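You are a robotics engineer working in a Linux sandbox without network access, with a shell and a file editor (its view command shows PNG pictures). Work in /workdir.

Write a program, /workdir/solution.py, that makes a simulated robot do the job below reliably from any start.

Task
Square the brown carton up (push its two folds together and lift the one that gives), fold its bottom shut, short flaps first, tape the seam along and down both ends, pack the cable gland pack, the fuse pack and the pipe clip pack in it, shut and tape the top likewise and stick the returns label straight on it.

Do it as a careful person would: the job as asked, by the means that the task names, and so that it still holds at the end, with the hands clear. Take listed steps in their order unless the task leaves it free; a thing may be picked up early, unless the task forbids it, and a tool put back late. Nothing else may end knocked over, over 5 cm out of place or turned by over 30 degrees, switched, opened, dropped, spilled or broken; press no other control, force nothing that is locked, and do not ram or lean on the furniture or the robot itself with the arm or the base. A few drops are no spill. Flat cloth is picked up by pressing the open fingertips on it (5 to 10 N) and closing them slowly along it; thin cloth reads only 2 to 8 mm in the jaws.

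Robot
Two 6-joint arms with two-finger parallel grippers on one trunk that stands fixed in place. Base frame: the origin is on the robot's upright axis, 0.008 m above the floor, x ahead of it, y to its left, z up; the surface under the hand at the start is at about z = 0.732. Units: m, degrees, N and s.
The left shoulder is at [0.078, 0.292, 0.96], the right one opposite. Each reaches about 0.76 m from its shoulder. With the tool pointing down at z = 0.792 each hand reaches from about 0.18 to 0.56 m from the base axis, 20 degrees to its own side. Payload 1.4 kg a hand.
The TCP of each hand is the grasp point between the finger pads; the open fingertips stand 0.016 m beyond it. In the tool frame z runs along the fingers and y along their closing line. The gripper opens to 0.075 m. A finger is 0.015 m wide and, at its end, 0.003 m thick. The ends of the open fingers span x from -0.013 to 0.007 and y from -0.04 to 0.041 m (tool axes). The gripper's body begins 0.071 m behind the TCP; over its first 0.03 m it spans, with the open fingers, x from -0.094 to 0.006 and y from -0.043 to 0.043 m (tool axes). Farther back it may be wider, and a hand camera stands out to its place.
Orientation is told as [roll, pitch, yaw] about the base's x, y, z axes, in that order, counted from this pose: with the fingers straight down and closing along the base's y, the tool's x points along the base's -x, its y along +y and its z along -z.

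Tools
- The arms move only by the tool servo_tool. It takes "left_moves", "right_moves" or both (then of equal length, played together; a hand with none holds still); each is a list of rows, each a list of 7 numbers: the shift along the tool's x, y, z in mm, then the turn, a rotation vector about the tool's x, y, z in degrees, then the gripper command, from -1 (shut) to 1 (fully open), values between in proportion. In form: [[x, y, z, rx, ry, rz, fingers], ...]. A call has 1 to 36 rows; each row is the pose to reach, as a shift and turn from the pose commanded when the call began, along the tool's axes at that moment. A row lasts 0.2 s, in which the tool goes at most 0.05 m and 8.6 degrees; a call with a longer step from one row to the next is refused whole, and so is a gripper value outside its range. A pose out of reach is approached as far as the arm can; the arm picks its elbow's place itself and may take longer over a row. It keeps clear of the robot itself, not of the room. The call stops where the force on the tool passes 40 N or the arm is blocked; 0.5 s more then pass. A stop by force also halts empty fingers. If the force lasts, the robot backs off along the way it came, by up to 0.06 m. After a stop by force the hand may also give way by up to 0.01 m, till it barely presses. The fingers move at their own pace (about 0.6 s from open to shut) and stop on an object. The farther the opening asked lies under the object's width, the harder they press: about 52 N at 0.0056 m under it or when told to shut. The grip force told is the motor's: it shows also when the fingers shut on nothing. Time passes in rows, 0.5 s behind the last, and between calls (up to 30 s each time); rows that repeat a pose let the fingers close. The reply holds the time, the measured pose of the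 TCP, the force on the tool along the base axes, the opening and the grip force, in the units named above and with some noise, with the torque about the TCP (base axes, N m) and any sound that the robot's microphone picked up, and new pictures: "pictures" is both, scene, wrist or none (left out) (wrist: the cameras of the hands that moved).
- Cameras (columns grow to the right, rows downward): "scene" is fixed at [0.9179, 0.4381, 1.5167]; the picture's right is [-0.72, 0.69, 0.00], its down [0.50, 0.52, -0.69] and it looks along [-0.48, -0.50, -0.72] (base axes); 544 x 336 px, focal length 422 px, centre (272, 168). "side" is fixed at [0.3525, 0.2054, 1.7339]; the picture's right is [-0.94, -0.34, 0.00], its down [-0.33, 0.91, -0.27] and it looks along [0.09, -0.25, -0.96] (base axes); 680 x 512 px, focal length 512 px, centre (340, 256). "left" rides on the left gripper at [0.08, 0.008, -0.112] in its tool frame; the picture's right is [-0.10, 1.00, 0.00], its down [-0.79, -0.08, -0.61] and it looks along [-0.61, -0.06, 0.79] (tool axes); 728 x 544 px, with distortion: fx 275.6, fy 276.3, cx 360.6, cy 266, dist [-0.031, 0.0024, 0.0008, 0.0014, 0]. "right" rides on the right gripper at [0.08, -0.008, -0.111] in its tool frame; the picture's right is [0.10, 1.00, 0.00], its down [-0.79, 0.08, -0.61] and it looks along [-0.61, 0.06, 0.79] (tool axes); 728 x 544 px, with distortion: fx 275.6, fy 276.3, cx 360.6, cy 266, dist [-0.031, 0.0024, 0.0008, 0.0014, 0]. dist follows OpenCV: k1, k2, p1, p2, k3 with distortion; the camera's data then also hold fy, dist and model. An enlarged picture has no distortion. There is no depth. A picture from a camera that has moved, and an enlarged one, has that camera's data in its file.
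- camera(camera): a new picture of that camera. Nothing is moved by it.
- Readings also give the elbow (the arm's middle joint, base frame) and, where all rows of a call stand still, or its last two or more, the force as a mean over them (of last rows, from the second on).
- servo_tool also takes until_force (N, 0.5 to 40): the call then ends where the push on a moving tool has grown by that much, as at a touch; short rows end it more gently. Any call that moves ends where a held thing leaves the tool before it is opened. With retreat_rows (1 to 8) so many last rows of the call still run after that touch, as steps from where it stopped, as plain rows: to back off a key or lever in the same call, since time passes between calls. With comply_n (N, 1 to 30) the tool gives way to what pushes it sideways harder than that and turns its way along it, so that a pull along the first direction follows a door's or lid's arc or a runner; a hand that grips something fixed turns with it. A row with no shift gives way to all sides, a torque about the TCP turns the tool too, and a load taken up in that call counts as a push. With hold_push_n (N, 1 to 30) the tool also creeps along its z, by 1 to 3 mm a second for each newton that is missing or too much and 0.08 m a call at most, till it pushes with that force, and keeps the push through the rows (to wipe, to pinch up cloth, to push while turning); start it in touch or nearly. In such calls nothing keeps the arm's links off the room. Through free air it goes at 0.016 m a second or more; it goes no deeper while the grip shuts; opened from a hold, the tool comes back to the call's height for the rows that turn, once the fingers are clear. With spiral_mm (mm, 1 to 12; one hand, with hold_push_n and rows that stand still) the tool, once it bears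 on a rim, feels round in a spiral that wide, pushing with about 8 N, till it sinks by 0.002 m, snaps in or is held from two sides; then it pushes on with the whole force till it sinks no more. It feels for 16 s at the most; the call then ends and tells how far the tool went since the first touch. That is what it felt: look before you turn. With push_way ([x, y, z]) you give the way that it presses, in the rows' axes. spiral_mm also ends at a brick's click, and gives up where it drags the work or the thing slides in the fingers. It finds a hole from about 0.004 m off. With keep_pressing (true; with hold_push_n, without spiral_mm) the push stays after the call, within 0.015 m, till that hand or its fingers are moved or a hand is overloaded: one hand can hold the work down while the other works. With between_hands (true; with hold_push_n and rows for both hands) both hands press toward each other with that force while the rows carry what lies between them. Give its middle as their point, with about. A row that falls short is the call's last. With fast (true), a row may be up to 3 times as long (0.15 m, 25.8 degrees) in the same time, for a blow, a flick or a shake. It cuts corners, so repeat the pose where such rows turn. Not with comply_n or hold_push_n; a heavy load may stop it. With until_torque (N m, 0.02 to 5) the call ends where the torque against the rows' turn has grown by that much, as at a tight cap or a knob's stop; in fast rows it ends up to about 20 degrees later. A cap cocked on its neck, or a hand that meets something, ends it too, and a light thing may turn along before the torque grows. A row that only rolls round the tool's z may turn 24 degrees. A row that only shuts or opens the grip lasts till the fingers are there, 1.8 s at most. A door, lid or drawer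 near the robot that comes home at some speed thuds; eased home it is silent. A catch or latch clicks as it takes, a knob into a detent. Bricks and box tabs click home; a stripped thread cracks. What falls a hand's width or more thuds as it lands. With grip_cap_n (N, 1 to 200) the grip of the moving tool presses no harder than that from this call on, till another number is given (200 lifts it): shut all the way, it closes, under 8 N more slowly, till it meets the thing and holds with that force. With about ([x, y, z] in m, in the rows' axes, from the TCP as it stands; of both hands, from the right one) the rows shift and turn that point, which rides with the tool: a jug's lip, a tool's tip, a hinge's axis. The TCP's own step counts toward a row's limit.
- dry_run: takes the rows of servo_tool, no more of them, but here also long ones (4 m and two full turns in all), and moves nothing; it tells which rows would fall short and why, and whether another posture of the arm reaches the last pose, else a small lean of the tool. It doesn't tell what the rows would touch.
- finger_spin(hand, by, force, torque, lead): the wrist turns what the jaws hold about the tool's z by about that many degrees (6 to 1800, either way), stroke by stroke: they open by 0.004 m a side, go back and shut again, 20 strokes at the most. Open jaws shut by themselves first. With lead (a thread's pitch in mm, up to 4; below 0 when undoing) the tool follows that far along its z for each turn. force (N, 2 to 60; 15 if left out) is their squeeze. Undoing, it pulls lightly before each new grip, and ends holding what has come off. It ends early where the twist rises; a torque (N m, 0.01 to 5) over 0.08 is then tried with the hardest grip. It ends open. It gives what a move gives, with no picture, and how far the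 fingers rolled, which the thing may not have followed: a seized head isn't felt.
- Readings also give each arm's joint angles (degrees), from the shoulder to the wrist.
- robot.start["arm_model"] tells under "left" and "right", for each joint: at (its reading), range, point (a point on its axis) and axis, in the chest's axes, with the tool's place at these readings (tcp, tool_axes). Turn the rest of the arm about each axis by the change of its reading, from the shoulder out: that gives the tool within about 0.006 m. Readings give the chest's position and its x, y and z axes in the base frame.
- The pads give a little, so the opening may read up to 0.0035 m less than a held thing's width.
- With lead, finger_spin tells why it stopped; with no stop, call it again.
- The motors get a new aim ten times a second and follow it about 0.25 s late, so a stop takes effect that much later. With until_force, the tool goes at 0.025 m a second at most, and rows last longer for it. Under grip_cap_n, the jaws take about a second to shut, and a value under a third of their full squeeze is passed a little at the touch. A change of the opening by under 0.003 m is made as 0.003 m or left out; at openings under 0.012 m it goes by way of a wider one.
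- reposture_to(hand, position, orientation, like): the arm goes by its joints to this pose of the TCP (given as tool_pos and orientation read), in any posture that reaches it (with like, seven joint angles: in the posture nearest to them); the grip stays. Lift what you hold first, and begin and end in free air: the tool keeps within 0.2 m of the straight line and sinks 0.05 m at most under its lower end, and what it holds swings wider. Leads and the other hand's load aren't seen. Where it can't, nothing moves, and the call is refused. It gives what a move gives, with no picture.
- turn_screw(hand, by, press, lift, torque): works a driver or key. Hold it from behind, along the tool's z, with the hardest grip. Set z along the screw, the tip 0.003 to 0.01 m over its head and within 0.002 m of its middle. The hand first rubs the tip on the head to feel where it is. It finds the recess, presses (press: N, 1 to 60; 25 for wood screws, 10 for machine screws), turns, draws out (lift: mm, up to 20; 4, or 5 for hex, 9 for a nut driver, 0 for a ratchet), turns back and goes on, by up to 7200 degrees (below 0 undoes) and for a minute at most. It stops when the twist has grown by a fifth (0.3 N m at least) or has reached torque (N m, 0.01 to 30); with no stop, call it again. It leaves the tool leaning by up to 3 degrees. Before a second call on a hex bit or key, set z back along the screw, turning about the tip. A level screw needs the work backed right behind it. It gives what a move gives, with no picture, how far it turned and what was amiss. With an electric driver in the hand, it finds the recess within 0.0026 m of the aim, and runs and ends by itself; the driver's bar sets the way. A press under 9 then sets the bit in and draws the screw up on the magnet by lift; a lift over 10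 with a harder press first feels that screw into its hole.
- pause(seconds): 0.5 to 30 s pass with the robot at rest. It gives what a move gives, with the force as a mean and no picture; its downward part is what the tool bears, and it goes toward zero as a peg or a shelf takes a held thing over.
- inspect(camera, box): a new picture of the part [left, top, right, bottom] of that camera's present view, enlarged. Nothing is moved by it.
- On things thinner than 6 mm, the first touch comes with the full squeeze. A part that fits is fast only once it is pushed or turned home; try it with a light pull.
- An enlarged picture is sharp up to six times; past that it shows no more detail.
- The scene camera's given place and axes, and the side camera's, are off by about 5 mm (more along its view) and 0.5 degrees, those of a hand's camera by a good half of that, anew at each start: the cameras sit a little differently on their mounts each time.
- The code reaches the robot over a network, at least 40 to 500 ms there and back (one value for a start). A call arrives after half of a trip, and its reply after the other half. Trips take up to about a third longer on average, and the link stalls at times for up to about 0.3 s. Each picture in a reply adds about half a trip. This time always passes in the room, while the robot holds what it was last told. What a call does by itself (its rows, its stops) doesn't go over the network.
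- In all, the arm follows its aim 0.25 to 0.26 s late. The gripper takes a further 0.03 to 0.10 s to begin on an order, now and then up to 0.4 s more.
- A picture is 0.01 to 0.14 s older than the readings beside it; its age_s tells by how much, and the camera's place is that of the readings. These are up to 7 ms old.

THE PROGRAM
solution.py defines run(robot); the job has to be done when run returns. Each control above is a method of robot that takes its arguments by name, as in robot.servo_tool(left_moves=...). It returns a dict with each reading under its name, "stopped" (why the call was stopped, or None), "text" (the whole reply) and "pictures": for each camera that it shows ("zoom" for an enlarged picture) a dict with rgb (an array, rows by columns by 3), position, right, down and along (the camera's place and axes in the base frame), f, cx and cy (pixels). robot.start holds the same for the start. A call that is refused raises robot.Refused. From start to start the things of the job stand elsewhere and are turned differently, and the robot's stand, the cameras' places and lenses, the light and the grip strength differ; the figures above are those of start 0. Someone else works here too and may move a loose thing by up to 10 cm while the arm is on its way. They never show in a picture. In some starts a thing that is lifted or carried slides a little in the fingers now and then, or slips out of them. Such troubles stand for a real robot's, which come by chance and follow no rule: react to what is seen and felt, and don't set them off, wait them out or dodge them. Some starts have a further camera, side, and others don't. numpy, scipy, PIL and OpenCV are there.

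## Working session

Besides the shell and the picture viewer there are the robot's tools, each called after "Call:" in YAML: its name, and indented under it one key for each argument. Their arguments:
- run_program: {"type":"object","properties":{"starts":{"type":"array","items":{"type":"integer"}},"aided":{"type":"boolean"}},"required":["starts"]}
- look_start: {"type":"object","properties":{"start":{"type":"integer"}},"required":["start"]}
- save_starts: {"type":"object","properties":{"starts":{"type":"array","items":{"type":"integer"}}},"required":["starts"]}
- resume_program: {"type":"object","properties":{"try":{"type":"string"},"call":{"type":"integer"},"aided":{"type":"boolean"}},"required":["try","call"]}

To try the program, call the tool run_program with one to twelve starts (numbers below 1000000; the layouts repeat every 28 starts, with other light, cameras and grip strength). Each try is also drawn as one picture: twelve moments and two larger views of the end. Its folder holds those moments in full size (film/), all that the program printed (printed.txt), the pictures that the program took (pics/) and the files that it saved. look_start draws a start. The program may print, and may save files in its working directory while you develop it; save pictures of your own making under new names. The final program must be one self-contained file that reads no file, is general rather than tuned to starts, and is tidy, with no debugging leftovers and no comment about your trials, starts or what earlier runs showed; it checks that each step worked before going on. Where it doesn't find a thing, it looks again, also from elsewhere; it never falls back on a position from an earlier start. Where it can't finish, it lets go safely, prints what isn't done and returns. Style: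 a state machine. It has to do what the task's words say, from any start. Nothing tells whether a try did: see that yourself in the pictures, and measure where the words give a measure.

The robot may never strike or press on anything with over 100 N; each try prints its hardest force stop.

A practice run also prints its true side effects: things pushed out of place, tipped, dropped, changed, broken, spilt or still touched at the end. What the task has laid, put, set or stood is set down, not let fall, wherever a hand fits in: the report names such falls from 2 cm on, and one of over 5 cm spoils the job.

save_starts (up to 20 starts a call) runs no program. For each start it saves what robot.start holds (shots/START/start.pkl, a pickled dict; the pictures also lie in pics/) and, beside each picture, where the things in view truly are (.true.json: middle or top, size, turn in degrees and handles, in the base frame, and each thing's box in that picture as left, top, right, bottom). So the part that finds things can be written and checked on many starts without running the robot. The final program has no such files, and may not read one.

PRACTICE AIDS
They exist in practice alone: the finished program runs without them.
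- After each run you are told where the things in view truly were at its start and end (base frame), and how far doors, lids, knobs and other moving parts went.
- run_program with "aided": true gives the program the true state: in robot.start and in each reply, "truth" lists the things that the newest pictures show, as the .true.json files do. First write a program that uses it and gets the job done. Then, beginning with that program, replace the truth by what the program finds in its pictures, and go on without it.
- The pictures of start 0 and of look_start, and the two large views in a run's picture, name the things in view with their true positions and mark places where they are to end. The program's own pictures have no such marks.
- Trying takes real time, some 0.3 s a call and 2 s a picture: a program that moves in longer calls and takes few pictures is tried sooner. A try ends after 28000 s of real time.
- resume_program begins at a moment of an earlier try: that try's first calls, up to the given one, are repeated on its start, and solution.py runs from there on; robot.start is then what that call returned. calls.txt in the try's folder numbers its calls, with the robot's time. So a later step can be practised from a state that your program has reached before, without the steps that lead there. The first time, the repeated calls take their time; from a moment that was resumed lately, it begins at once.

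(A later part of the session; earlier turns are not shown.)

```bash
cd /workdir && cat see.py room.py
```

```text
# ---------------------------------------------------------------- pictures

SHELF = np.array([(x, y, 0.87, 0.03) for x in (0.0, 0.04, 0.08) for y in np.linspace(-0.38, 0.38, 22)])
TABLE_COLOUR, CARD_COLOUR = np.array([63.0, 60, 55]), np.array([185.0, 150, 108])


def grid(low, high, step, z):
    x, y = np.meshgrid(*(np.arange(a, b + step / 2, step) for a, b in zip(low[:2], high[:2])))
    return np.stack([x, y, np.full(x.shape, z)], -1)


def ramp(value, low, high):
    return np.clip((value - low) / (high - low), 0, 1)


def sample(image, px, outside=0):
    px = np.asarray(px, np.float32)
    return cv2.remap(image, px[..., 0], px[..., 1], cv2.INTER_LINEAR, borderValue=outside)


class View:
    """A picture without distortion and colour cast, the pose of its camera, and which parts are hidden."""

    def __init__(self, picture, gains=(1, 1, 1), tint=0):
        self.f = np.array([picture['f'], picture.get('fy', picture['f'])])
        self.centre = np.array([picture['cx'], picture['cy']]) - 0.5
        self.T = pose(picture['position'], aim(picture['along'], x=picture['right']))
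        rgb = np.asarray(picture['rgb'], np.float32)
        if picture.get('dist') is not None:
            K = np.eye(3)
            K[:2] = np.column_stack([np.diag(self.f), self.centre])
            rgb = cv2.undistort(rgb + 1, K, np.array(picture['dist'], float)) - 1
        self.hidden = cv2.dilate(np.uint8(rgb.max(-1) < 0), np.ones((5, 5)))
        self.gains, self.tint = np.float32(gains), tint
        self.rgb = cv2.GaussianBlur(rgb.clip(0), (0, 0), 0.7) * self.gains
        self.colours = {}

    def balance(self, card=None):
        """Evens out brightness and colour cast, by the table or better by a patch of the carton. Returns
        the gains that do it and how brown the table looks then."""
        table = self.rgb[self.mask([cuboid((0.5, 1.0, 0), (0.55, 0, 0.74))]) > self.hidden]
        patch = self.rgb[self.mask([] if card is None else [card]) > self.hidden]
        if len(table) > 500:
            table = table[table.sum(1).argsort()[len(table) // 6:len(table) // 2]].mean(0)
            gains = CARD_COLOUR / np.median(patch, 0) if len(patch) > 100 else np.sqrt(TABLE_COLOUR / table)
            gains = np.float32(gains * TABLE_COLOUR.sum() / (gains @ table))
            self.gains, self.tint = self.gains * gains, max(0, (gains * table) @ [1, 0, -1])
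            self.rgb, self.colours = self.rgb * gains, {}
        return self.gains, self.tint

    def hide(self, balls):
        p = app(inv(self.T), balls[:, :3])
        sizes = self.f[0] * balls[:, 3] * np.linalg.norm(p, axis=1) ** 0.5 / p[:, 2].clip(0.01) ** 1.5
        for px, size, depth, radius in zip(self.project(balls[:, :3]), sizes, p[:, 2], balls[:, 3]):
            if depth > 1.5 * radius:
                cv2.circle(self.hidden, (int(px[0]), int(px[1])), int(size) + 1, 1, -1)

    def colour(self, name):
        """How much each pixel is of a colour, from 0 to 1. The white label of a pack counts with its colour."""
        if name not in self.colours:
            r, g, b = np.moveaxis(np.log(self.rgb + 6), -1, 0)
            warm, dull = r - g, g - b
            strong = ramp(np.ptp(self.rgb, axis=-1), 12, 24)
            red = ramp(warm, 0.35, 0.6) * ramp(warm - dull, 0.1, 0.3)
            yellow = ramp(dull - 2 * warm.clip(0), 0.12, 0.3) * ramp(dull, 0.25, 0.4) * ramp(warm, -0.2, -0.1)
            like = {'red': lambda: strong * red,
                    'yellow': lambda: strong * yellow,
                    'green': lambda: strong * ramp(-warm, 0.15, 0.35) * ramp(dull, 0, 0.12),
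                    'blue': lambda: strong * ramp(b - r, 0.3, 0.55) * ramp(-dull, 0.05, 0.15),
                    'brown': lambda: (ramp(self.rgb[..., 0] - self.rgb[..., 2] - self.tint, 6, 20) * (1 - red) * (1 - yellow)
                                      * ramp(r - b, 0.26, 0.4) * ramp(warm, 0.02, 0.1)),
                    'orange': lambda: strong * ramp(r - b, 0.2, 1.4),
                    'white': lambda: ramp(self.rgb.min(-1), 120, 180) * (1 - ramp(np.abs(r - b), 0.15, 0.3)),
                    'light': lambda: g / 6}[name]().astype(np.float32)
            if name in ('red', 'yellow', 'green'):
                patches = cv2.morphologyEx(np.uint8(like > 0.5), cv2.MORPH_CLOSE, np.ones((5, 5)))
                filled = np.zeros_like(like)
                for patch in cv2.findContours(patches, cv2.RETR_EXTERNAL, cv2.CHAIN_APPROX_SIMPLE)[0]:
                    cv2.fillConvexPoly(filled, cv2.convexHull(patch), 1)
                like = np.maximum(like, filled * ramp(self.rgb.min(-1), 70, 100))
            self.colours[name] = like
        return self.colours[name]

    def read(self, colour, points):
        """How much of a colour shows at rows of points, and which of them are in sight."""
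        px = self.project(points)
        seen = sample(self.hidden, px, 1) == 0
        return sample(self.colour(colour), px) * seen, seen

    def project(self, points):
        p = app(inv(self.T), points)
        return (p[..., :2] / np.maximum(p[..., 2:], 0.002) * self.f + self.centre).clip(-20000, 20000)

    def rays(self, px):
        """The directions, in the camera's axes, in which it sees pixels."""
        xy = (px - self.centre) / self.f
        return np.concatenate([xy, np.ones_like(xy[..., :1])], -1)

    def mask(self, pieces):
        """Where convex pieces lie in the picture."""
        mask = np.zeros(self.hidden.shape, np.uint8)
        for piece in pieces:
            cv2.fillConvexPoly(mask, cv2.convexHull(self.project(piece).round().astype(np.int32)), 1)
        return mask

    def outline(self, pieces, step):
        """Points on the outline of convex pieces, their outward normals in the picture, and the corners
        they lie between."""
        corners = np.concatenate(pieces)
        px = self.project(corners)
        ahead = app(inv(self.T), corners)[:, 2] > 0.02
        first, found, hulls = 0, [], []
        for piece in pieces:
            hull = first + cv2.convexHull(px[first:first + len(piece)].astype(np.float32), returnPoints=False)[:, 0]
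            first += len(piece)
            hulls.append(px[hull])
            for i, j in zip(hull, np.roll(hull, -1)):
                count = round(np.linalg.norm(corners[i] - corners[j]) / step - 0.2) * int(ahead[i] and ahead[j])
                found += [(i, j, (k + 0.5) / count) for k in range(count)]
        i, j, t = np.reshape(found, (-1, 3)).T
        i, j, t = i.astype(int), j.astype(int), t[:, None]

        def outward(a, b):
            return (b - a)[:, ::-1] * [1, -1] / (np.linalg.norm(b - a, axis=1, keepdims=True) + 1e-9)

        points, normals = corners[i] * (1 - t) + corners[j] * t, outward(px[i], px[j])
        beside = self.project(points) + np.multiply.outer([0.4, 3], normals)
        free = np.ones(len(points), bool)
        for hull in hulls:
            sides = outward(hull, np.roll(hull, -1, 0))
            free &= ((beside @ sides.T - dot(hull, sides)).max(-1) > 0).all(0)
        return points[free], normals[free], np.column_stack([i, j])[free]

    def edges(self, pieces, colour, reach):
        """Looks across the outline for where the thing's colour ends. Returns the rays to these places,
        the corners they belong between, and how many places could be looked at."""
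        points, normals, ends = self.outline(pieces, 0.006)
        if not len(points):
            return np.zeros((0, 3)), ends, 0
        px = self.project(points)
        half = int(reach * self.f[0] / np.linalg.norm(points.mean(0) - self.T[:3, 3])) + 6
        lines = px[:, None] + np.arange(-half, half + 1)[:, None] * normals[:, None]
        hidden = sample(self.hidden, lines, 1) > 0
        seen = ~hidden[:, half - 3:half + 4].any(1)
        drop = cv2.filter2D(sample(self.colour(colour), lines), -1, np.array([[1, 1, 1, 0, -1, -1, -1]]) / 3)
        drop[cv2.dilate(np.uint8(hidden), np.ones((1, 7))) > 0] = 0
        best = 4 + (drop - 0.2 * np.abs(np.linspace(-1, 1, 2 * half + 1)))[:, 4:-4].argmax(1)
        rows = np.arange(len(px))
        near = best[:, None] + np.arange(-2, 3)
        change = np.abs(np.gradient(sample(self.rgb, lines), axis=1)).sum(-1)[rows[:, None], near] ** 4 + 1e-9
        offset = (change * near).sum(1) / change.sum(1) - half
        good = seen & (drop[rows, best] > 0.3)
        return self.rays(px + offset[:, None] * normals)[good], ends[good], seen.sum()


def misses(camera, corners, rays, ends):
    """How far rays from a camera pass by the edges between corners."""
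    a, b = np.moveaxis(app(inv(camera), corners)[ends], 1, 0)
    normal = cross(a, b)
    return (dot(normal, rays) / np.linalg.norm(normal, axis=1) / np.linalg.norm(rays, axis=1)
            * np.linalg.norm(a + b, axis=1) / 2)


def fit(views, shape, colour, guess, spread, reaches=(0.016, 0.008, 0.004)):
    """Adjusts the numbers that a shape depends on until its outline lies on what the views show.
    Returns them with the share of the outline that agrees."""
    x = guess = np.array(guess, float)
    for reach in reaches:
        pieces = shape(x)
        found = [view.edges(pieces, colour, reach) for view in views]

        def off(x):
            corners = np.concatenate(shape(x))
            return np.concatenate([misses(view.T, corners, *seen[:2]) for view, seen in zip(views, found)])

        x = least_squares(lambda x: np.r_[np.arcsinh(off(x) * 6 / reach), (x - guess) / spread], x,
                          x_scale=spread, max_nfev=8).x
    return x, (np.abs(off(x)) < 0.65 * reach).sum() / max(30, sum(seen[2] for seen in found))


def place(x, z):
    return pose((x[0], x[1], z), rot(Z, x[2]))


def search(views, pieces, colour, middle, radius, step, yaws):
    """Tries places round a middle. Returns how well the best of them suits the views, and its x, y and yaw."""
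    spots = grid(middle - radius, middle + radius, step, middle[2]).reshape(-1, 1, 3)
    best = (-1, 0, 0, 0)
    for yaw in yaws:
        total, count = np.zeros(len(spots)), np.zeros(len(spots))
        placed = [app(pose(middle, rot(Z, yaw)), piece) for piece in pieces]
        for view in views:
            points, normals, _ = view.outline(placed, 1.2 * step)
            if len(points):
                across = 0.75 * step * normals @ view.T[:3, :2].T
                (inner, a), (outer, b) = (view.read(colour, points + d + spots - middle) for d in (-across, across))
                total += ((inner - outer) * (a & b)).sum(1)
                count += (a & b).sum(1)
        score = total / np.maximum(count, 0.6 * count.max() + 5)
        best = max(best, (score.max(), *spots[score.argmax(), 0, :2], yaw))
    return best[0], np.array(best[1:])


def patches(views, colour, low, high, z, size, count=3):
    """The places at a height where most views show a patch of a colour and size."""
    spots = grid(np.subtract(low, size), np.add(high, size), 0.01, z)
    amount, seen = np.sum([view.read(colour, spots) for view in views], 0)
    share = amount / np.maximum(seen, 1 + len(views) / 6)
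    share = cv2.GaussianBlur(share, (0, 0), 25 * size) - cv2.GaussianBlur(share, (0, 0), 70 * size)
    share[((spots[..., :2] < low) | (spots[..., :2] > high)).any(-1)] = -1
    found, top = [], share.max()
    while len(found) < count and share.max() > max(0.01, 0.5 * top):
        found.append(spots.reshape(-1, 3)[share.argmax()])
        share[np.linalg.norm(spots - found[-1], axis=-1) < 0.8 * size] = -1
    return found


class Eyes:
    """The cameras, with what is known about their colour cast and how they sit on their mounts."""

    def __init__(self, body):
        self.body = body
        pictures = body.robot.start['pictures']
        self.fixed = {name: dict(pictures[name], rgb=np.shape(pictures[name]['rgb']))
                      for name in ('scene', 'side') if name in pictures}
        self.tones = {name: () for name in pictures}
        self.mounts = {name: pose() for name in pictures}

    def view(self, camera, box=None):
        if box is None:
            picture = self.body.take(self.body.robot.camera(camera=camera))['pictures'][camera]
        else:
            picture = self.body.take(self.body.robot.inspect(camera=camera, box=box))['pictures']['zoom']
        view = View(picture, *self.tones[camera])
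        for arm in self.body.arms:
            if arm.name == camera:
                view.T = arm.T @ inv(arm.told) @ view.T
        view.T = view.T @ self.mounts[camera]
        for arm in self.body.arms:
            view.hide(arm.balls(arm.q))
        view.hide(SHELF)
        return view

    def close_up(self, camera, point, radius):
        """An enlarged view of a place from a fixed camera, or None if it lies outside its picture."""
        data = self.fixed[camera]
        way = np.subtract(point, data['position'])
        scale = data['f'] / (way @ data['along'])
        middle = np.array([data['cx'] + scale * (way @ data['right']), data['cy'] + scale * (way @ data['down'])])
        low, high = (np.clip(middle + s * scale * radius, 0, data['rgb'][1::-1]).astype(int) for s in (-1, 1))
        return self.view(camera, [*low.tolist(), *high.tolist()]) if (high - low > scale * radius).all() else None

    def close_ups(self, point, radius):
        return [view for view in (self.close_up(camera, point, radius) for camera in self.fixed) if view]


# ---------------------------------------------------------------- the things on the table

def disc(radius, middle):
    return np.array([(radius * cos(a), radius * sin(a), 0) for a in range(0, 360, 18)]) + middle


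class Thing:
    """Something that stands on the table: the pieces of it that show a colour, the box that encloses it,
    and the stretch of table and the turns in which it is looked for."""

    def __init__(self, name, colour, pieces, size, middle, region, yaws, load=None):
        self.name, self.colour, self.pieces, self.region, self.yaws = name, colour, pieces, region, yaws
        self.size, self.middle, self.load = np.array(size), np.array([*middle, size[2] / 2]), load
        self.T = self.held = None

    def burden(self, arm, held):
        """Tells an arm that it holds the thing, with the tool at this pose in the thing's frame."""
        H, load = inv(held), self.load
        arm.carry(load.weight, app(H, load.middle), app(H, load.contact), np.column_stack([app(H, load.balls[:, :3]), load.balls[:, 3]]))
        return arm

    def find_hold(self, view, tool):
        """Between the jaws the thing can have slid and swung. Returns the tool's pose in its frame, or None.
        A swing of a few degrees is more likely an error of the fit."""
        def hold(x):
            return self.held @ pose(x[:3], rot(Y, x[3]) @ rot(Z, x[4]))

        x, share = max((fit([view], lambda x: [app(tool @ inv(hold(x)), piece) for piece in self.pieces], self.colour,
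                            (along, 0, out, swing, 0), (0.02, 0.004, 0.02, 10, 3), (0.016, 0.008, 0.004, 0.002))
                        for along, out, swing in ((0, 0, 0), (0.02, 0, 0), (-0.02, 0, 0), (0, -0.02, 0), (0, 0, 15), (0, 0, -15))),
                       key=lambda found: found[1])
        return hold(x * [1, 0, 1, ramp(abs(x[3]), 4, 8), 0]) if share > 0.5 else None

    def block(self, T=None):
        return Block(self.T if T is None else T, self.size, self.middle)

    def refine(self, views, z, guess, reaches=(0.016, 0.008, 0.004)):
        x, share = fit(views, lambda x: [app(place(x, z), piece) for piece in self.pieces], self.colour, guess,
                       (0.02, 0.02, 10), reaches)
        return share, place(x, z)

    def candidates(self, views, z, region):
        corners = np.concatenate(self.pieces)
        extent = np.sqrt(np.ptp(corners[:, 0]) * np.ptp(corners[:, 1]))
        step = 0.02 if extent > 0.2 else 0.008
        spots = patches(views, self.colour, *region, z + min(0.08, 0.9 * corners[:, 2].max()), extent)
        radius = 5 * step + np.linalg.norm(self.middle[:2]) * 1.5
        return sorted((search(views, self.pieces, self.colour, np.array([*spot[:2], z]), radius, step, self.yaws)
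                       for spot in spots), key=lambda found: -found[0])

    def find(self, views, z, enough=0.55):
        """Looks for the thing where it was last, then anywhere. Returns whether it was found."""
        tries = []
        if self.T is not None:
            tries.append(self.refine(views, z, [*self.T[:2, 3], heading(self.T[:, 0])]))
        if not tries or tries[0][0] < 0.8:
            tries += [self.refine(views, z, x) for _, x in self.candidates(views, z, self.region)[:1]]
        share, T = max(tries, key=lambda found: found[0], default=(0, None))
        if share > enough:
            self.T = T
        return share > enough


LEFT_PART, MIDDLE_PART = ((0.1, -0.25), (0.9, 0.65)), ((0.25, -0.45), (0.7, 0.2))
RIGHT_PART, BACK_PART = ((0.1, -0.85), (0.85, -0.2)), ((0.45, -0.5), (1.0, 0.45))
FLAT = pose((0, 0, 0.0066), rot(X, 90))
LABEL_HEIGHT = 0.0755
HUB, HANDLE = disc(0.0365, (-0.001, 0.009, 0.054)), cuboid((0.126, 0.02, 0.029), (-0.125, -0.02, 0.03))
SLANT = pose(R=rot(X, -29.5))
ROLLER = np.array([0.105, -0.0555, 0.029])

# What matters in carrying a thing: its weight and middle, its working point, balls that enclose it, its width
# between the jaws, and how wide they open and how hard they grip for it.
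Load = namedtuple('Load', 'weight middle contact balls width gap force')
GUN = Load(4.3, [0, -0.01, 0.029], ROLLER,
           np.array([(0.03 * cos(a), 0.009 + 0.03 * sin(a), 0.029, 0.031) for a in range(0, 360, 60)]
                    + [(0.07, -0.04, 0.029, 0.028), (0.092, -0.05, 0.015, 0.016), (0.092, -0.05, 0.043, 0.016)]
                    + [(x, -0.02, 0.029, 0.018) for x in (-0.08, -0.11, -0.14, -0.17)]), 0.022, 0.05, 200)


def pack_load(size):
    radius = size[2] / 2
    balls = [(x, y, radius, radius) for x in np.linspace(-1, 1, 4) * (size[0] / 2 - 0.7 * radius)
             for y in np.array([-1, 1]) * (size[1] / 2 - 0.7 * radius)]
    return Load(1.0, radius * Z, radius * Z, np.array(balls), size[1], OPEN, 25)


class Room:
    """The table and what stands on it."""

    def __init__(self):
        self.z, self.edge = 0.74, None
        self.flat = Thing('carton', 'brown', carton_pieces(FLAT, corner=2), (0.37, 0.25, 0.013), (0, 0),
                          MIDDLE_PART, range(-170, 1, 10))
        self.gun = Thing('tape gun', 'blue', [HUB, HANDLE], (0.307, 0.125, 0.058), (-0.038, -0.003),
                         RIGHT_PART, range(-64, 65, 8), GUN)
        self.label = Thing('returns label', 'white', [cuboid((0.076, 0.114, 0.0002), (0, 0, LABEL_HEIGHT))],
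                           (0.12, 0.118, 0.075), (0, 0.026), LEFT_PART, range(-180, 0, 10))
        self.leaflet = Thing('leaflet', 'white', [app(SLANT, cuboid((0.42, 0.002, 0.303), (0, 0, 0.1515)))],
                             (0.42, 0.193, 0.265), (0, 0.0965), BACK_PART, range(-140, -39, 5))
        self.packs = [Thing(name, colour, [cuboid(size, (0, 0, size[2] / 2))], size, (0, 0), LEFT_PART, range(0, 180, 12), pack_load(size))
                      for name, colour, size in (('cable gland pack', 'yellow', (0.1, 0.054, 0.04)),
                                                 ('pipe clip pack', 'red', (0.095, 0.05, 0.038)),
                                                 ('fuse pack', 'green', (0.078, 0.054, 0.02)))]

    def around(self, *without):
        """What the arms have to keep clear of, apart from the carton."""
        blocks = [Block(pose((0.5, 0, self.z - 0.1)), (2, 3, 0.2)),
                  Block(self.leaflet.T @ SLANT, (0.42, 0.1, 0.31), (0, 0.05, 0.155))]
        if self.label not in without:
            blocks.append(Block(self.label.T, (0.076, 0.114, 0.002), (0, 0, LABEL_HEIGHT)))
        loose = [thing for thing in [self.gun] + self.packs if thing not in without and thing.T is not None and thing.held is None]
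        return blocks + [thing.block() for thing in [self.label] + loose]

    def find_edge(self, views):
        """Finds the table's front edge, as a frame whose x points onto the table."""
        spots = grid((0, -0.7), (0.8, 0.6), 0.005, self.z)
        light, seen = np.moveaxis([view.read('light', spots) for view in views], 1, 0)
        light = np.ma.median(np.ma.masked_array(light, seen == 0), 0).filled(np.nan).astype(np.float32)
        light[self.flat.block().distance(spots) < 0.01] = np.nan
        lines, middle = grid((-0.3, -0.4), (-0.11, 0.55), 0.005, 0), self.flat.T[:3, 3]
        best = (0, -0.15, 0)
        for turn in range(-45, 46):
            outer, inner = (sample(light, (app(pose(middle, rot(Z, turn)), lines + d * X) - spots[0, 0]) / 0.005, np.nan)
                            for d in (-0.01, 0.01))
            score = np.nansum(np.clip(outer - inner, -0.04, 0.04), 0)
            best = max(best, (score.max(), lines[0, score.argmax(), 0], turn))
        self.edge = pose(middle, rot(Z, best[2])) @ pose(best[1] * X)

    def inset(self, points):
        """How far points are from the table's front edge."""
        return app(inv(self.edge), points)[..., 0]


class Carton:
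    """The opened carton: its frame, the angle at its corners and the angles of its upper and lower flaps."""

    def __init__(self, B, corner=90.0, upper=OPENED, lower=OPENED):
        self.B, self.corner, self.upper, self.lower = B, corner, upper, lower

    def pieces(self):
        return carton_pieces(self.B, self.upper, self.lower, self.corner)

    def blocks(self):
        """One block round the carton and its flaps."""
        top, foot = (0.053 + FLAP * max(0, cos(min(angles))) for angles in (self.upper, self.lower))
        return [Block(self.B, (0.228 + WIDTH * abs(cos(self.corner)), 0.008 + WIDTH * sin(self.corner), top + foot), (top - foot) / 2 * Z)]

    def find(self, views, loose):
        """Fits the carton to the views, near where it was or else up to a hand's width from there."""
        loose = list(loose)

        def state(x):
            upper = np.array(self.upper, float)
            upper[loose] = x[4:]
            return pose((*x[:2], self.B[2, 3]), rot(Z, x[2]) @ self.B[:3, :3]), upper, self.lower, x[3]

        def refined(x):
            return fit(views, lambda x: carton_pieces(*state(x)), 'brown', [*x, self.corner, *np.array(self.upper)[loose]],
                       [0.02, 0.02, 10, 6] + [12] * len(loose), (0.024, 0.012, 0.006, 0.004))

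        x, share = refined([*self.B[:2, 3], 0])
        if share < 0.75:
            pieces = [piece - self.B[:3, 3] for piece in self.pieces()]
            other = refined(search(views, pieces, 'brown', self.B[:3, 3], 0.12, 0.015, range(-35, 36, 7))[1])
            x, share = max((x, share), other, key=lambda found: found[1])
        if share > 0.55:
            self.B, self.upper, _, self.corner = state(x)
        return share > 0.55


# ---------------------------------------------------------------- calibration

def nudge(x):
    return pose(x[:3], Rotation.from_rotvec(x[3:], degrees=True).as_matrix())


Shot = namedtuple('Shot', 'camera tool view')


def calibrate(shots, pieces, guess):
    """Finds the errors of the arms and of the camera mounts under which all shots show the flat carton in
    one place. Returns them with that place (x, y, yaw, z), and corrects the shots' views."""
    signs, cameras = {'left': 1, 'right': -1}, sorted({shot.camera for shot in shots})
    spread = np.array([1, 1, 1, 2, 2, 2, 0.004, 0.004, 0.004] * 2 + [0.003, 0.003, 0.004, 0.4, 0.4, 0.4] * len(cameras)
                      + [0.05, 0.05, 10, 0.01])
    x = start = np.r_[np.zeros(len(spread) - 4), guess]
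    seats = np.array([inv(shot.tool) @ shot.view.T for shot in shots])
    taken = {name: [shot.camera == name for shot in shots] for name in signs}
    joints = {name: ik(signs[name], np.array([shot.tool for shot in shots])[taken[name]])[0] for name in signs}

    def unpack(x):
        errors = {name: (v[:6], v[6:]) for name, v in zip(signs, x[:18].reshape(2, 9))}
        mounts = {camera: nudge(v) for camera, v in zip(cameras, x[18:-4].reshape(-1, 6))}
        tools = np.tile(pose(), (len(shots), 1, 1))
        for name, (offset, shift) in errors.items():
            tools[taken[name]] = pose(shift) @ fk(signs[name], joints[name] + offset)[0]
        poses = tools @ seats @ [mounts[shot.camera] for shot in shots]
        return errors, mounts, poses, app(place(x[-4:], x[-1]), pieces)

    def match(view, placed, reaches):
        def shape(v):
            return app(view.T @ nudge(v) @ inv(view.T), placed)

        v, share = fit([view], shape, 'brown', np.zeros(6), [0.02] * 3 + [6] * 3, reaches)
        rays, ends, _ = view.edges(shape(v), 'brown', 0.004)
        good = (np.abs(misses(view.T, np.concatenate(shape(v)), rays, ends)) < 0.002) & (share > 0.6)
        return rays[good], ends[good]

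    def off(x):
        poses, placed = unpack(x)[2:]
        return np.concatenate([misses(T, np.concatenate(placed), *seen) for T, seen in zip(poses, found)])

    for reaches in ((0.04, 0.02, 0.008, 0.004), (0.01, 0.004)):
        found = [match(shot.view, unpack(x)[3], reaches) for shot in shots]
        x = least_squares(lambda x: np.r_[np.arcsinh(off(x) / 0.005), (x - start) / spread], x, x_scale=spread, max_nfev=15).x
        for shot, T in zip(shots, unpack(x)[2]):
            shot.view.T = T
    if np.mean([len(rays) > 0 for rays, _ in found]) < 0.75 or np.percentile(np.abs(off(x)), 90) > 0.004:
        raise Setback('the pictures do not agree on where the carton lies')
    return *unpack(x)[:2], x[-4:]
```

```bash
cd /workdir && cat plan.py step3.py job3.py
```

```text
# ---------------------------------------------------------------- choosing how to hold the tool

ATTITUDES = np.array([rot(Z, az) @ rot(Y, -lean) @ rot(Z, spin - az) @ DOWN for lean in range(0, 91, 10)
                      for az in np.linspace(0, 360, max(1, round(36 * sin(lean))), endpoint=False)
                      for spin in range(0, 360, 15)])


def at(points, R, contact=TIP):
    """Tool poses, one for each attitude and point, that bring the contact to the points."""
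    points = np.reshape(points, (-1, 3))
    T = np.zeros(R.shape[:-2] + (len(points), 4, 4))
    T[..., :3, :3] = R[..., None, :, :]
    T[..., :3, 3] = points - (R @ contact)[..., None, :]
    T[..., 3, 3] = 1
    return T


class Options:
    """Sequences of poses by which an arm could do a step, rated by how well they keep from the arm's
    limits and from the obstacles, which are given for each pose. The fingers' ends may touch things."""

    def __init__(self, arm, poses, obstacles, gaps=0.0, cost=0.0, most=400, touch=True):
        poses = np.asarray(poses)
        free = leeway(arm.sign, poses).min(1)
        cost = cost + 3 * np.exp(-free.clip(0) / 7)
        order = np.array([k for k in np.argsort(cost) if free[k] > 3], int)
        if len(order) > most:
            order = order[(np.linspace(0, 1, most) ** 2 * (len(order) - most)).astype(int) + np.arange(most)]
        if not len(order):
            raise Setback('the %s arm cannot reach' % arm.name)
        q = ik(arm.sign, poses[order])[0]
        balls = np.stack([arm.balls(q[:, k], g) for k, g in enumerate(np.broadcast_to(gaps, q.shape[1]))], 1)
        rest = np.delete(balls, [0, 1, 10, 11], -2) if touch else balls
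        wanted = np.linalg.norm(rest[0, 0, :, :3] - app(poses[order[0], 0], TIP), axis=-1)
        wanted = np.clip(0.3 * wanted, 0.005 if touch else 0.02, 0.03)
        room = np.min([(o.distance(rest[:, k, :, :3]) - rest[:, k, :, 3]) / wanted
                       for k, some in enumerate(obstacles) for o in some + TRUNK], (0, 2))
        fits = room > -0.1
        if not fits.any():
            raise Setback('the %s arm has no room' % arm.name)
        self.poses, self.balls = poses[order][fits], balls[fits]
        self.cost = (cost[order] + 3 * np.exp(-3 * room))[fits]
        self.rating = np.full(len(poses), np.inf)
        self.rating[order[fits]] = self.cost

    def beside(self, balls):
        """The costs with the other arm's balls, given for each pose, in the way."""
        mine, theirs = self.balls[..., :3], balls[..., :3]
        squares = dot(mine, mine)[..., None] + dot(theirs, theirs)[..., None, :] - 2 * mine @ np.swapaxes(theirs, -1, -2)
        room = (np.sqrt(squares.clip(0)) - self.balls[..., 3:] - balls[..., None, :, 3]).min((1, 2, 3))
        return self.cost + 4 * np.exp(-room / 0.015), room

    def best(self, balls=None):
        cost, room = (self.cost, np.ones(len(self.cost))) if balls is None else self.beside(balls)
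        k = cost.argmin()
        if room[k] < 0.004:
            raise Setback('the arms would be in each other\'s way')
        return Plan(self.poses[k], self.balls[k], cost[k])


Plan = namedtuple('Plan', 'poses balls cost')


def together(a, b):
    """The best plans for two arms that go through their poses side by side."""
    found = []
    for i in {0, a.beside(b.balls[b.cost.argmin()])[0].argmin()}:
        for _ in range(2):
            j = b.beside(a.balls[i])[0].argmin()
            cost = a.beside(b.balls[j])[0]
            i = cost.argmin()
        found.append((cost[i] + b.cost[j], j))
    j = min(found)[1]
    return a.best(b.balls[j]), Plan(b.poses[j], b.balls[j], b.cost[j])


def leaning(toward, within):
    """The attitudes whose fingers point within an angle of a direction, and a cost for how far they are off it."""
    along = ATTITUDES[:, :, 2] @ unit(toward)
    return ATTITUDES[along > cos(within)], 1 - along[along > cos(within)]


# ---------------------------------------------------------------- the carton

LENGTH, WIDTH, FLAP, BOARD, SLOT = 0.22, 0.15, 0.075, 0.004, 0.006
OPENED, SHUT = (0, 0, 0, 0), (90, 90, 90, 90)


def cuboid(size, middle=(0, 0, 0)):
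    return np.array([(x, y, z) for x in (-0.5, 0.5) for y in (-0.5, 0.5) for z in (-0.5, 0.5)]) * size + middle


def flap_frame(B, side, angle=0.0, corner=90.0):
    """The frame of an upper flap: origin on its hinge, z toward its edge, x out of its outer face. B is the
    carton's frame, with x along the seam toward the right. Sides count from there: 0 and 2 are the short ones."""
    if side % 2:
        hinge = pose((0.075 * cos(corner), 0.075 * sin(corner), 0.0505), rot(Z, 90))
    else:
        hinge = pose((0.11, 0, 0.047), rot(Z, corner - 90))
    return B @ np.diag([-1, -1, 1, 1] if side > 1 else [1] * 4) @ hinge @ pose((BOARD / 2, 0, 0), rot(Y, -angle))


def carton_pieces(B, upper=OPENED, lower=OPENED, corner=90.0):
    """The corners of the walls and flaps."""
    pieces = []
    for side in range(4):
        span, height = (LENGTH, 0.101) if side % 2 else (WIDTH, 0.094)
        pieces.append(app(flap_frame(B, side, 0, corner), cuboid((BOARD, span, height), (0, 0, -height / 2))))
        flap = cuboid((BOARD, span - SLOT, FLAP), (0, 0, FLAP / 2))
        pieces.append(app(flap_frame(B, side, upper[side], corner), flap))
        pieces.append(app(flap_frame(B @ np.diag([1, 1, -1, 1]), side, lower[side], corner), flap))
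    return pieces


def carton_blocks(B, angles=OPENED):
    """Walls and upper flaps of the standing carton. A flap whose angle is None is left out."""
    blocks = []
    for side, angle in enumerate(angles):
        span = LENGTH if side % 2 else WIDTH
        blocks.append(Block(flap_frame(B, side), (BOARD, span, 0.175), (0, 0, -0.0875)))
        if angle is not None:
            blocks.append(Block(flap_frame(B, side, angle), (BOARD, span, FLAP), (0, 0, FLAP / 2)))
    return blocks


def rim(length, width, z=0.0):
    """Points all round a rectangle."""
    t = np.linspace(-0.5, 0.5, 9)
    return np.array([p for a in t for b in (-0.5, 0.5) for p in ((a * length, b * width, z), (b * length, a * width, z))])


def spacing(poses, points, obstacles):
    """How far the points of a thing keep from the obstacles at each of its poses."""
    placed = np.swapaxes(poses[..., :3, :3] @ points.T, -1, -2) + poses[..., None, :3, 3]
    return np.min([o.distance(placed).min(-1) for o in obstacles], 0)


def places(xs, ys, yaws, z):
    return np.array([pose((x, y, z), R) for R in [rot(Z, yaw) for yaw in yaws] for x in xs for y in ys])


def pads_first(toward, within):
    """Those of them in which the pads' ends, which grip better than the fingers' backs, meet a face in that direction."""
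    R, off = leaning(toward, within)
    level = np.abs(R[:, :, 1] @ unit(toward)) < 0.12
    return R[level], off[level]


# ---------------------------------------------------------------- the tape gun

ON_WALL, ON_TOP = 0.1255, 0.064                             # the roller's axis in the carton's frame
LEG, SEAM = (0, 0.02, 0.038), np.linspace(0.1, -0.1, 11)     # where it presses the tape on
RUBS = ((0, 0.002, 4.5), (0, 0.003, 5.5), (3, 0.002, 5.5), (-6, 0.002, 5.5), (9, 0, 7), (-12, 0, 7), (6, 0.005, 8))


def gun_hold(tilt, facing):
    return pose([-0.085, -0.02, 0.02], aim(sin(tilt) * X - cos(tilt) * Z, y=-facing * Y))


WORKING_HOLD = gun_hold(20, 1)


def moving_holds():
    ways = [(tilt, roll) for tilt in range(-20, 51, 10) for roll in (-16, -8, 0, 8, 16)]
    held = np.array([gun_hold(tilt, -1) for tilt, _ in ways])
    return Holds(np.array([turned(T, T[:3, 3], X, roll) for T, (_, roll) in zip(held, ways)]), held,
                 np.array([((tilt - 15) / 40) ** 2 + (roll / 10) ** 2 for tilt, roll in ways]))


def gun_at(B, x, z, pitch):
    """The gun with its roller at a place in the plane of the seam and its handle leading to the left."""
    return B @ at(x * X + z * Z, aim(-Y, x=cos(45 - pitch) * X - sin(45 - pitch) * Z), ROLLER)[0]


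def plan_park(arm, room, work):
    """A plan to lay the gun beside the carton, turned so that the arm can take it in the working hold."""
    spots = places(np.arange(0.26, 0.62, 0.02), np.arange(-0.68, -0.3, 0.02), range(10, 91, 10), room.z)
    around = room.around(room.gun) + [Block(work, (0.3, 0.2, 0.5))]
    outline = np.vstack([disc(0.055, (0, 0.009, 0.02)), ROLLER, HANDLE])
    inset = np.array([room.inset(app(T, [(0, 0, 0), ROLLER, (-0.1, -0.02, 0)])).min() for T in spots])
    cost = (np.exp((0.03 - spacing(spots, outline, around[1:])) / 0.02) + np.exp((0.03 - inset) / 0.015)
            + np.exp((-0.55 - app(inv(room.edge), spots[:, :3, 3])[:, 1]) / 0.02))
    cost = rate_holds(arm, spots @ WORKING_HOLD, around, GUN.gap, cost + np.exp((20 - leeway(arm.sign, spots @ WORKING_HOLD)) / 8))
    best = np.argsort(cost)[:150]
    return plan_carry(arm, room.gun, moving_holds(), spots[best], around, cost[best])


def gun_balls(arm, gun, B, stations):
    """The balls of the arm with the gun at some stations of its run."""
    poses = np.array([gun_at(B, *station) @ WORKING_HOLD for station in stations])
    return gun.burden(copy(arm), WORKING_HOLD).balls(ik(arm.sign, poses)[0], GUN.width).reshape(1, -1, 4)


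def plan_steady(arm, B, around, other):
    """A left fingertip holds the carton down while the roller presses on its left end. The nearer to the middle, the
    less the carton turns, but the elbow needs ample room, since it is commanded lower than it stands."""
    R, off = pads_first(-Z, 51)
    spots = np.array([(x, y, 0.0525) for x in (-0.09, -0.07, -0.05, -0.03) for y in (0.03, 0.045, 0.06)])
    cost = np.add.outer(2 * off, 25 * spots[:, 1] - 15 * spots[:, 0]).ravel()
    raised = other[:, other[0, :, 2] > B[2, 3] + 0.17] + [0, 0, 0.04, 0.015]
    options = Options(arm, at(app(B, spots), R).reshape(-1, 1, 4, 4), [around + carton_blocks(B, SHUT)], 0, cost, 1000)
    return options.best(np.hstack([other, raised]))


def plan_cut(arm, gun, B, around, other):
    """The gun is drawn on from the end of its run, to wherever there is room."""
    ways = [(y, z, pitch) for y in (-1, -0.5, 0) for z in (0, 0.5) for pitch in (5, -10, -25)]
    poses = [[shifted(gun_at(B, -ON_WALL, 0, pitch), 0.135 * B[:3, :3] @ unit([-1, y, z])) @ gun.held] for y, z, pitch in ways]
    return Options(arm, poses, [around], arm.gap, np.array([z - y / 2 for y, z, _ in ways])).best(other.balls(other.q)[None])


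def plan_return(arm, gun, home, around):
    steps = places((-0.015, 0, 0.015), (-0.015, 0, 0.015), (-10, 0, 10), 0)
    spots = home @ pose(gun.middle) @ steps @ pose(-gun.middle)
    cost = [np.dot(apart(T, pose()), [60, 0.08]) for T in steps] + np.exp((0.04 - spacing(spots, GUN.balls[:, :3], around[1:])) / 0.01)
    return plan_carry(arm, gun, moving_holds(), spots, around, cost)


class Taping(Folding):
    """Taping the seam of whichever end is up."""

    def turn_gun(self):
        """The wrist cannot take the gun in the working hold as it lies, so it is first laid down turned."""
        gun = self.room.gun
        self.home = gun.T
        self.park = self.fetch(self.right, gun, lambda: plan_park(self.right, self.room, self.work))
        self.put(self.right, gun, self.park)
        return self.fold_short_flaps

    def take_gun(self):
        self.fetch(self.right, self.room.gun, lambda: (WORKING_HOLD, WORKING_HOLD, None))
        return self.cover

    def cover(self):
        """The left hand shuts both long flaps and stays on them."""
        body, arm, gun, B = self.body, self.left, self.room.gun, self.locate((1, 3))
        R = plan_cover(arm, B, self.room.around(), gun_balls(self.right, gun, B, [(SEAM[2], ON_TOP, -35)])).poses[0, :3, :3]
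        body.travel(arm, shifted(covering(B, R, 45).T, 0.05 * Z), self.obstacles(), OPEN)
        body.go(arm, covering(B, R, 40), speed=0.08)
        body.settle(arm, tries=1)
        force = 0
        for angle in (52, 60, 68, 76, 84, 90):
            body.go(arm, covering(B, R, angle, force + 2.5), speed=0.06, rest=1)
            force = min(20, arm.resistance(-Z))
        body.go(arm, covering(B, R, 90, 25), speed=0.06, rest=1)
        if not -0.035 < arm.error()[2] < 0.004:
            raise Setback('the long flaps do not shut')
        self.carton.upper = SHUT
        self.glimpse()
        return self.start_tape

    def roll(self, stations, pitch, force=0.0, toward=None):
        """Leads the roller through stations (x, z) of the carton's frame, pressing toward a direction of that frame.
        If the left hand is on the carton it pushes against that. Returns whether tape was heard to come off the roll."""
        B, (left, right), heard = self.carton.B, self.body.arms, ''
        normals = [] if toward is None else [B[:3, :3] @ toward]
        push = force * sum(normals, 0 * Z)
        brace = Way(left.goal, [*(-0.6 * push[:2]), left.force[2]]) if left.force.any() else None
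        for x, z in stations:
            right.correct(normals)
            self.body.move(brace, Way(gun_at(B, x, z, pitch) @ self.room.gun.held, push), speed=0.03)
            heard += self.body.heard
            if right.gap < 0.01:
                raise Setback('the tape gun has slipped from the hand')
            if np.linalg.norm(right.error()) > 0.025:
                raise Setback('the roller is off the seam')
        return 'rip' in heard

    def stick(self, stations, pitch, toward):
        """Rolls the tape on. Where none comes off the roll, the gun is swung a little to either side and pressed harder."""
        gun, missed, ahead = self.room.gun, 0, unit(np.subtract(stations[1], stations[0]))

        def swing(station, angle):
            eased = self.roll([station], pitch, 0, toward)
            gun.held = gun.held @ pose(R=rot(Y, angle))
            gun.burden(self.right, gun.held)
            return self.roll([station], pitch, 0, toward) or eased

        for station in stations:
            for angle, lead, force in RUBS:
                if angle and swing(station, angle) or self.roll([station + lead * ahead], pitch, force, toward):
                    missed = 0
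                    break
            else:
                missed += 1
            if missed > 1:
                raise Setback('the tape does not stick')

    def start_tape(self):
        """Tapes up the right end and as far along the seam as the left hand leaves room."""
        self.body.travel(self.right, gun_at(self.carton.B, 0.16, 0, -35) @ self.room.gun.held, self.obstacles())
        self.feel(self.right, self.room.gun)
        self.roll([(0.14, 0), (0.134, 0)], -35)
        self.stick([(ON_WALL, z) for z in LEG], -35, -X)
        self.roll([(ON_WALL, 0.043)], -35, 3, -X)
        self.roll([(ON_WALL, 0.05)], -35, 1.5, -X)
        self.roll([(0.128, 0.06), (0.127, 0.069), (0.118, 0.072), (0.102, 0.069)], -35)
        self.stick([(x, ON_TOP) for x in SEAM[:3]], -35, -Z)
        self.withdraw(self.left)
        return self.finish_tape

    def finish_tape(self):
        """Tapes the rest of the seam and down the left end, and draws the gun away until the tape parts."""
        body, (left, right), gun, B = self.body, self.body.arms, self.room.gun, self.locate()
        self.stick([(x, ON_TOP) for x in SEAM[3:]], -18, -Z)
        self.roll([(-0.103, ON_TOP)], -18, 3, -Z)
        self.roll([(-0.108, ON_TOP)], -18, 1.5, -Z)
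        self.roll([(-0.114, 0.07)], -12)
        self.roll([(-0.126, 0.069)], -4)
        self.roll([(-0.133, 0.06), (-0.133, 0.042)], 5)
        steady = plan_steady(left, B, self.room.around(), gun_balls(right, gun, B, [(-0.133, 0.042, 5), (-ON_WALL, 0, 5)])).poses[0]
        body.travel(left, backed(steady, 0.03), self.obstacles(), 0)
        if not body.go(left, [steady, Way(steady, -9 * Z), Way(steady, -17 * Z)], speed=0.04):
            raise Setback('the carton cannot be held')
        self.stick([(-ON_WALL, z) for z in LEG[::-1]], 5, X)
        self.roll([(-ON_WALL, 0), (-0.15, 0)], 5)
        body.go(right, plan_cut(right, gun, B, self.obstacles(), left).poses[-1], speed=0.04)
        if 'snap' not in body.heard:
            raise Setback('the tape has not parted')
        self.withdraw(left)
        return self.park_gun

    def park_gun(self):
        self.put(self.right, self.room.gun, self.park)
        return self.return_gun if self.packed else self.turn_over

    def return_gun(self):
        gun = self.room.gun
        self.put(self.right, gun, self.fetch(self.right, gun, lambda: plan_return(self.right, gun, self.home, self.obstacles(gun))))
        return self.take_label
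```

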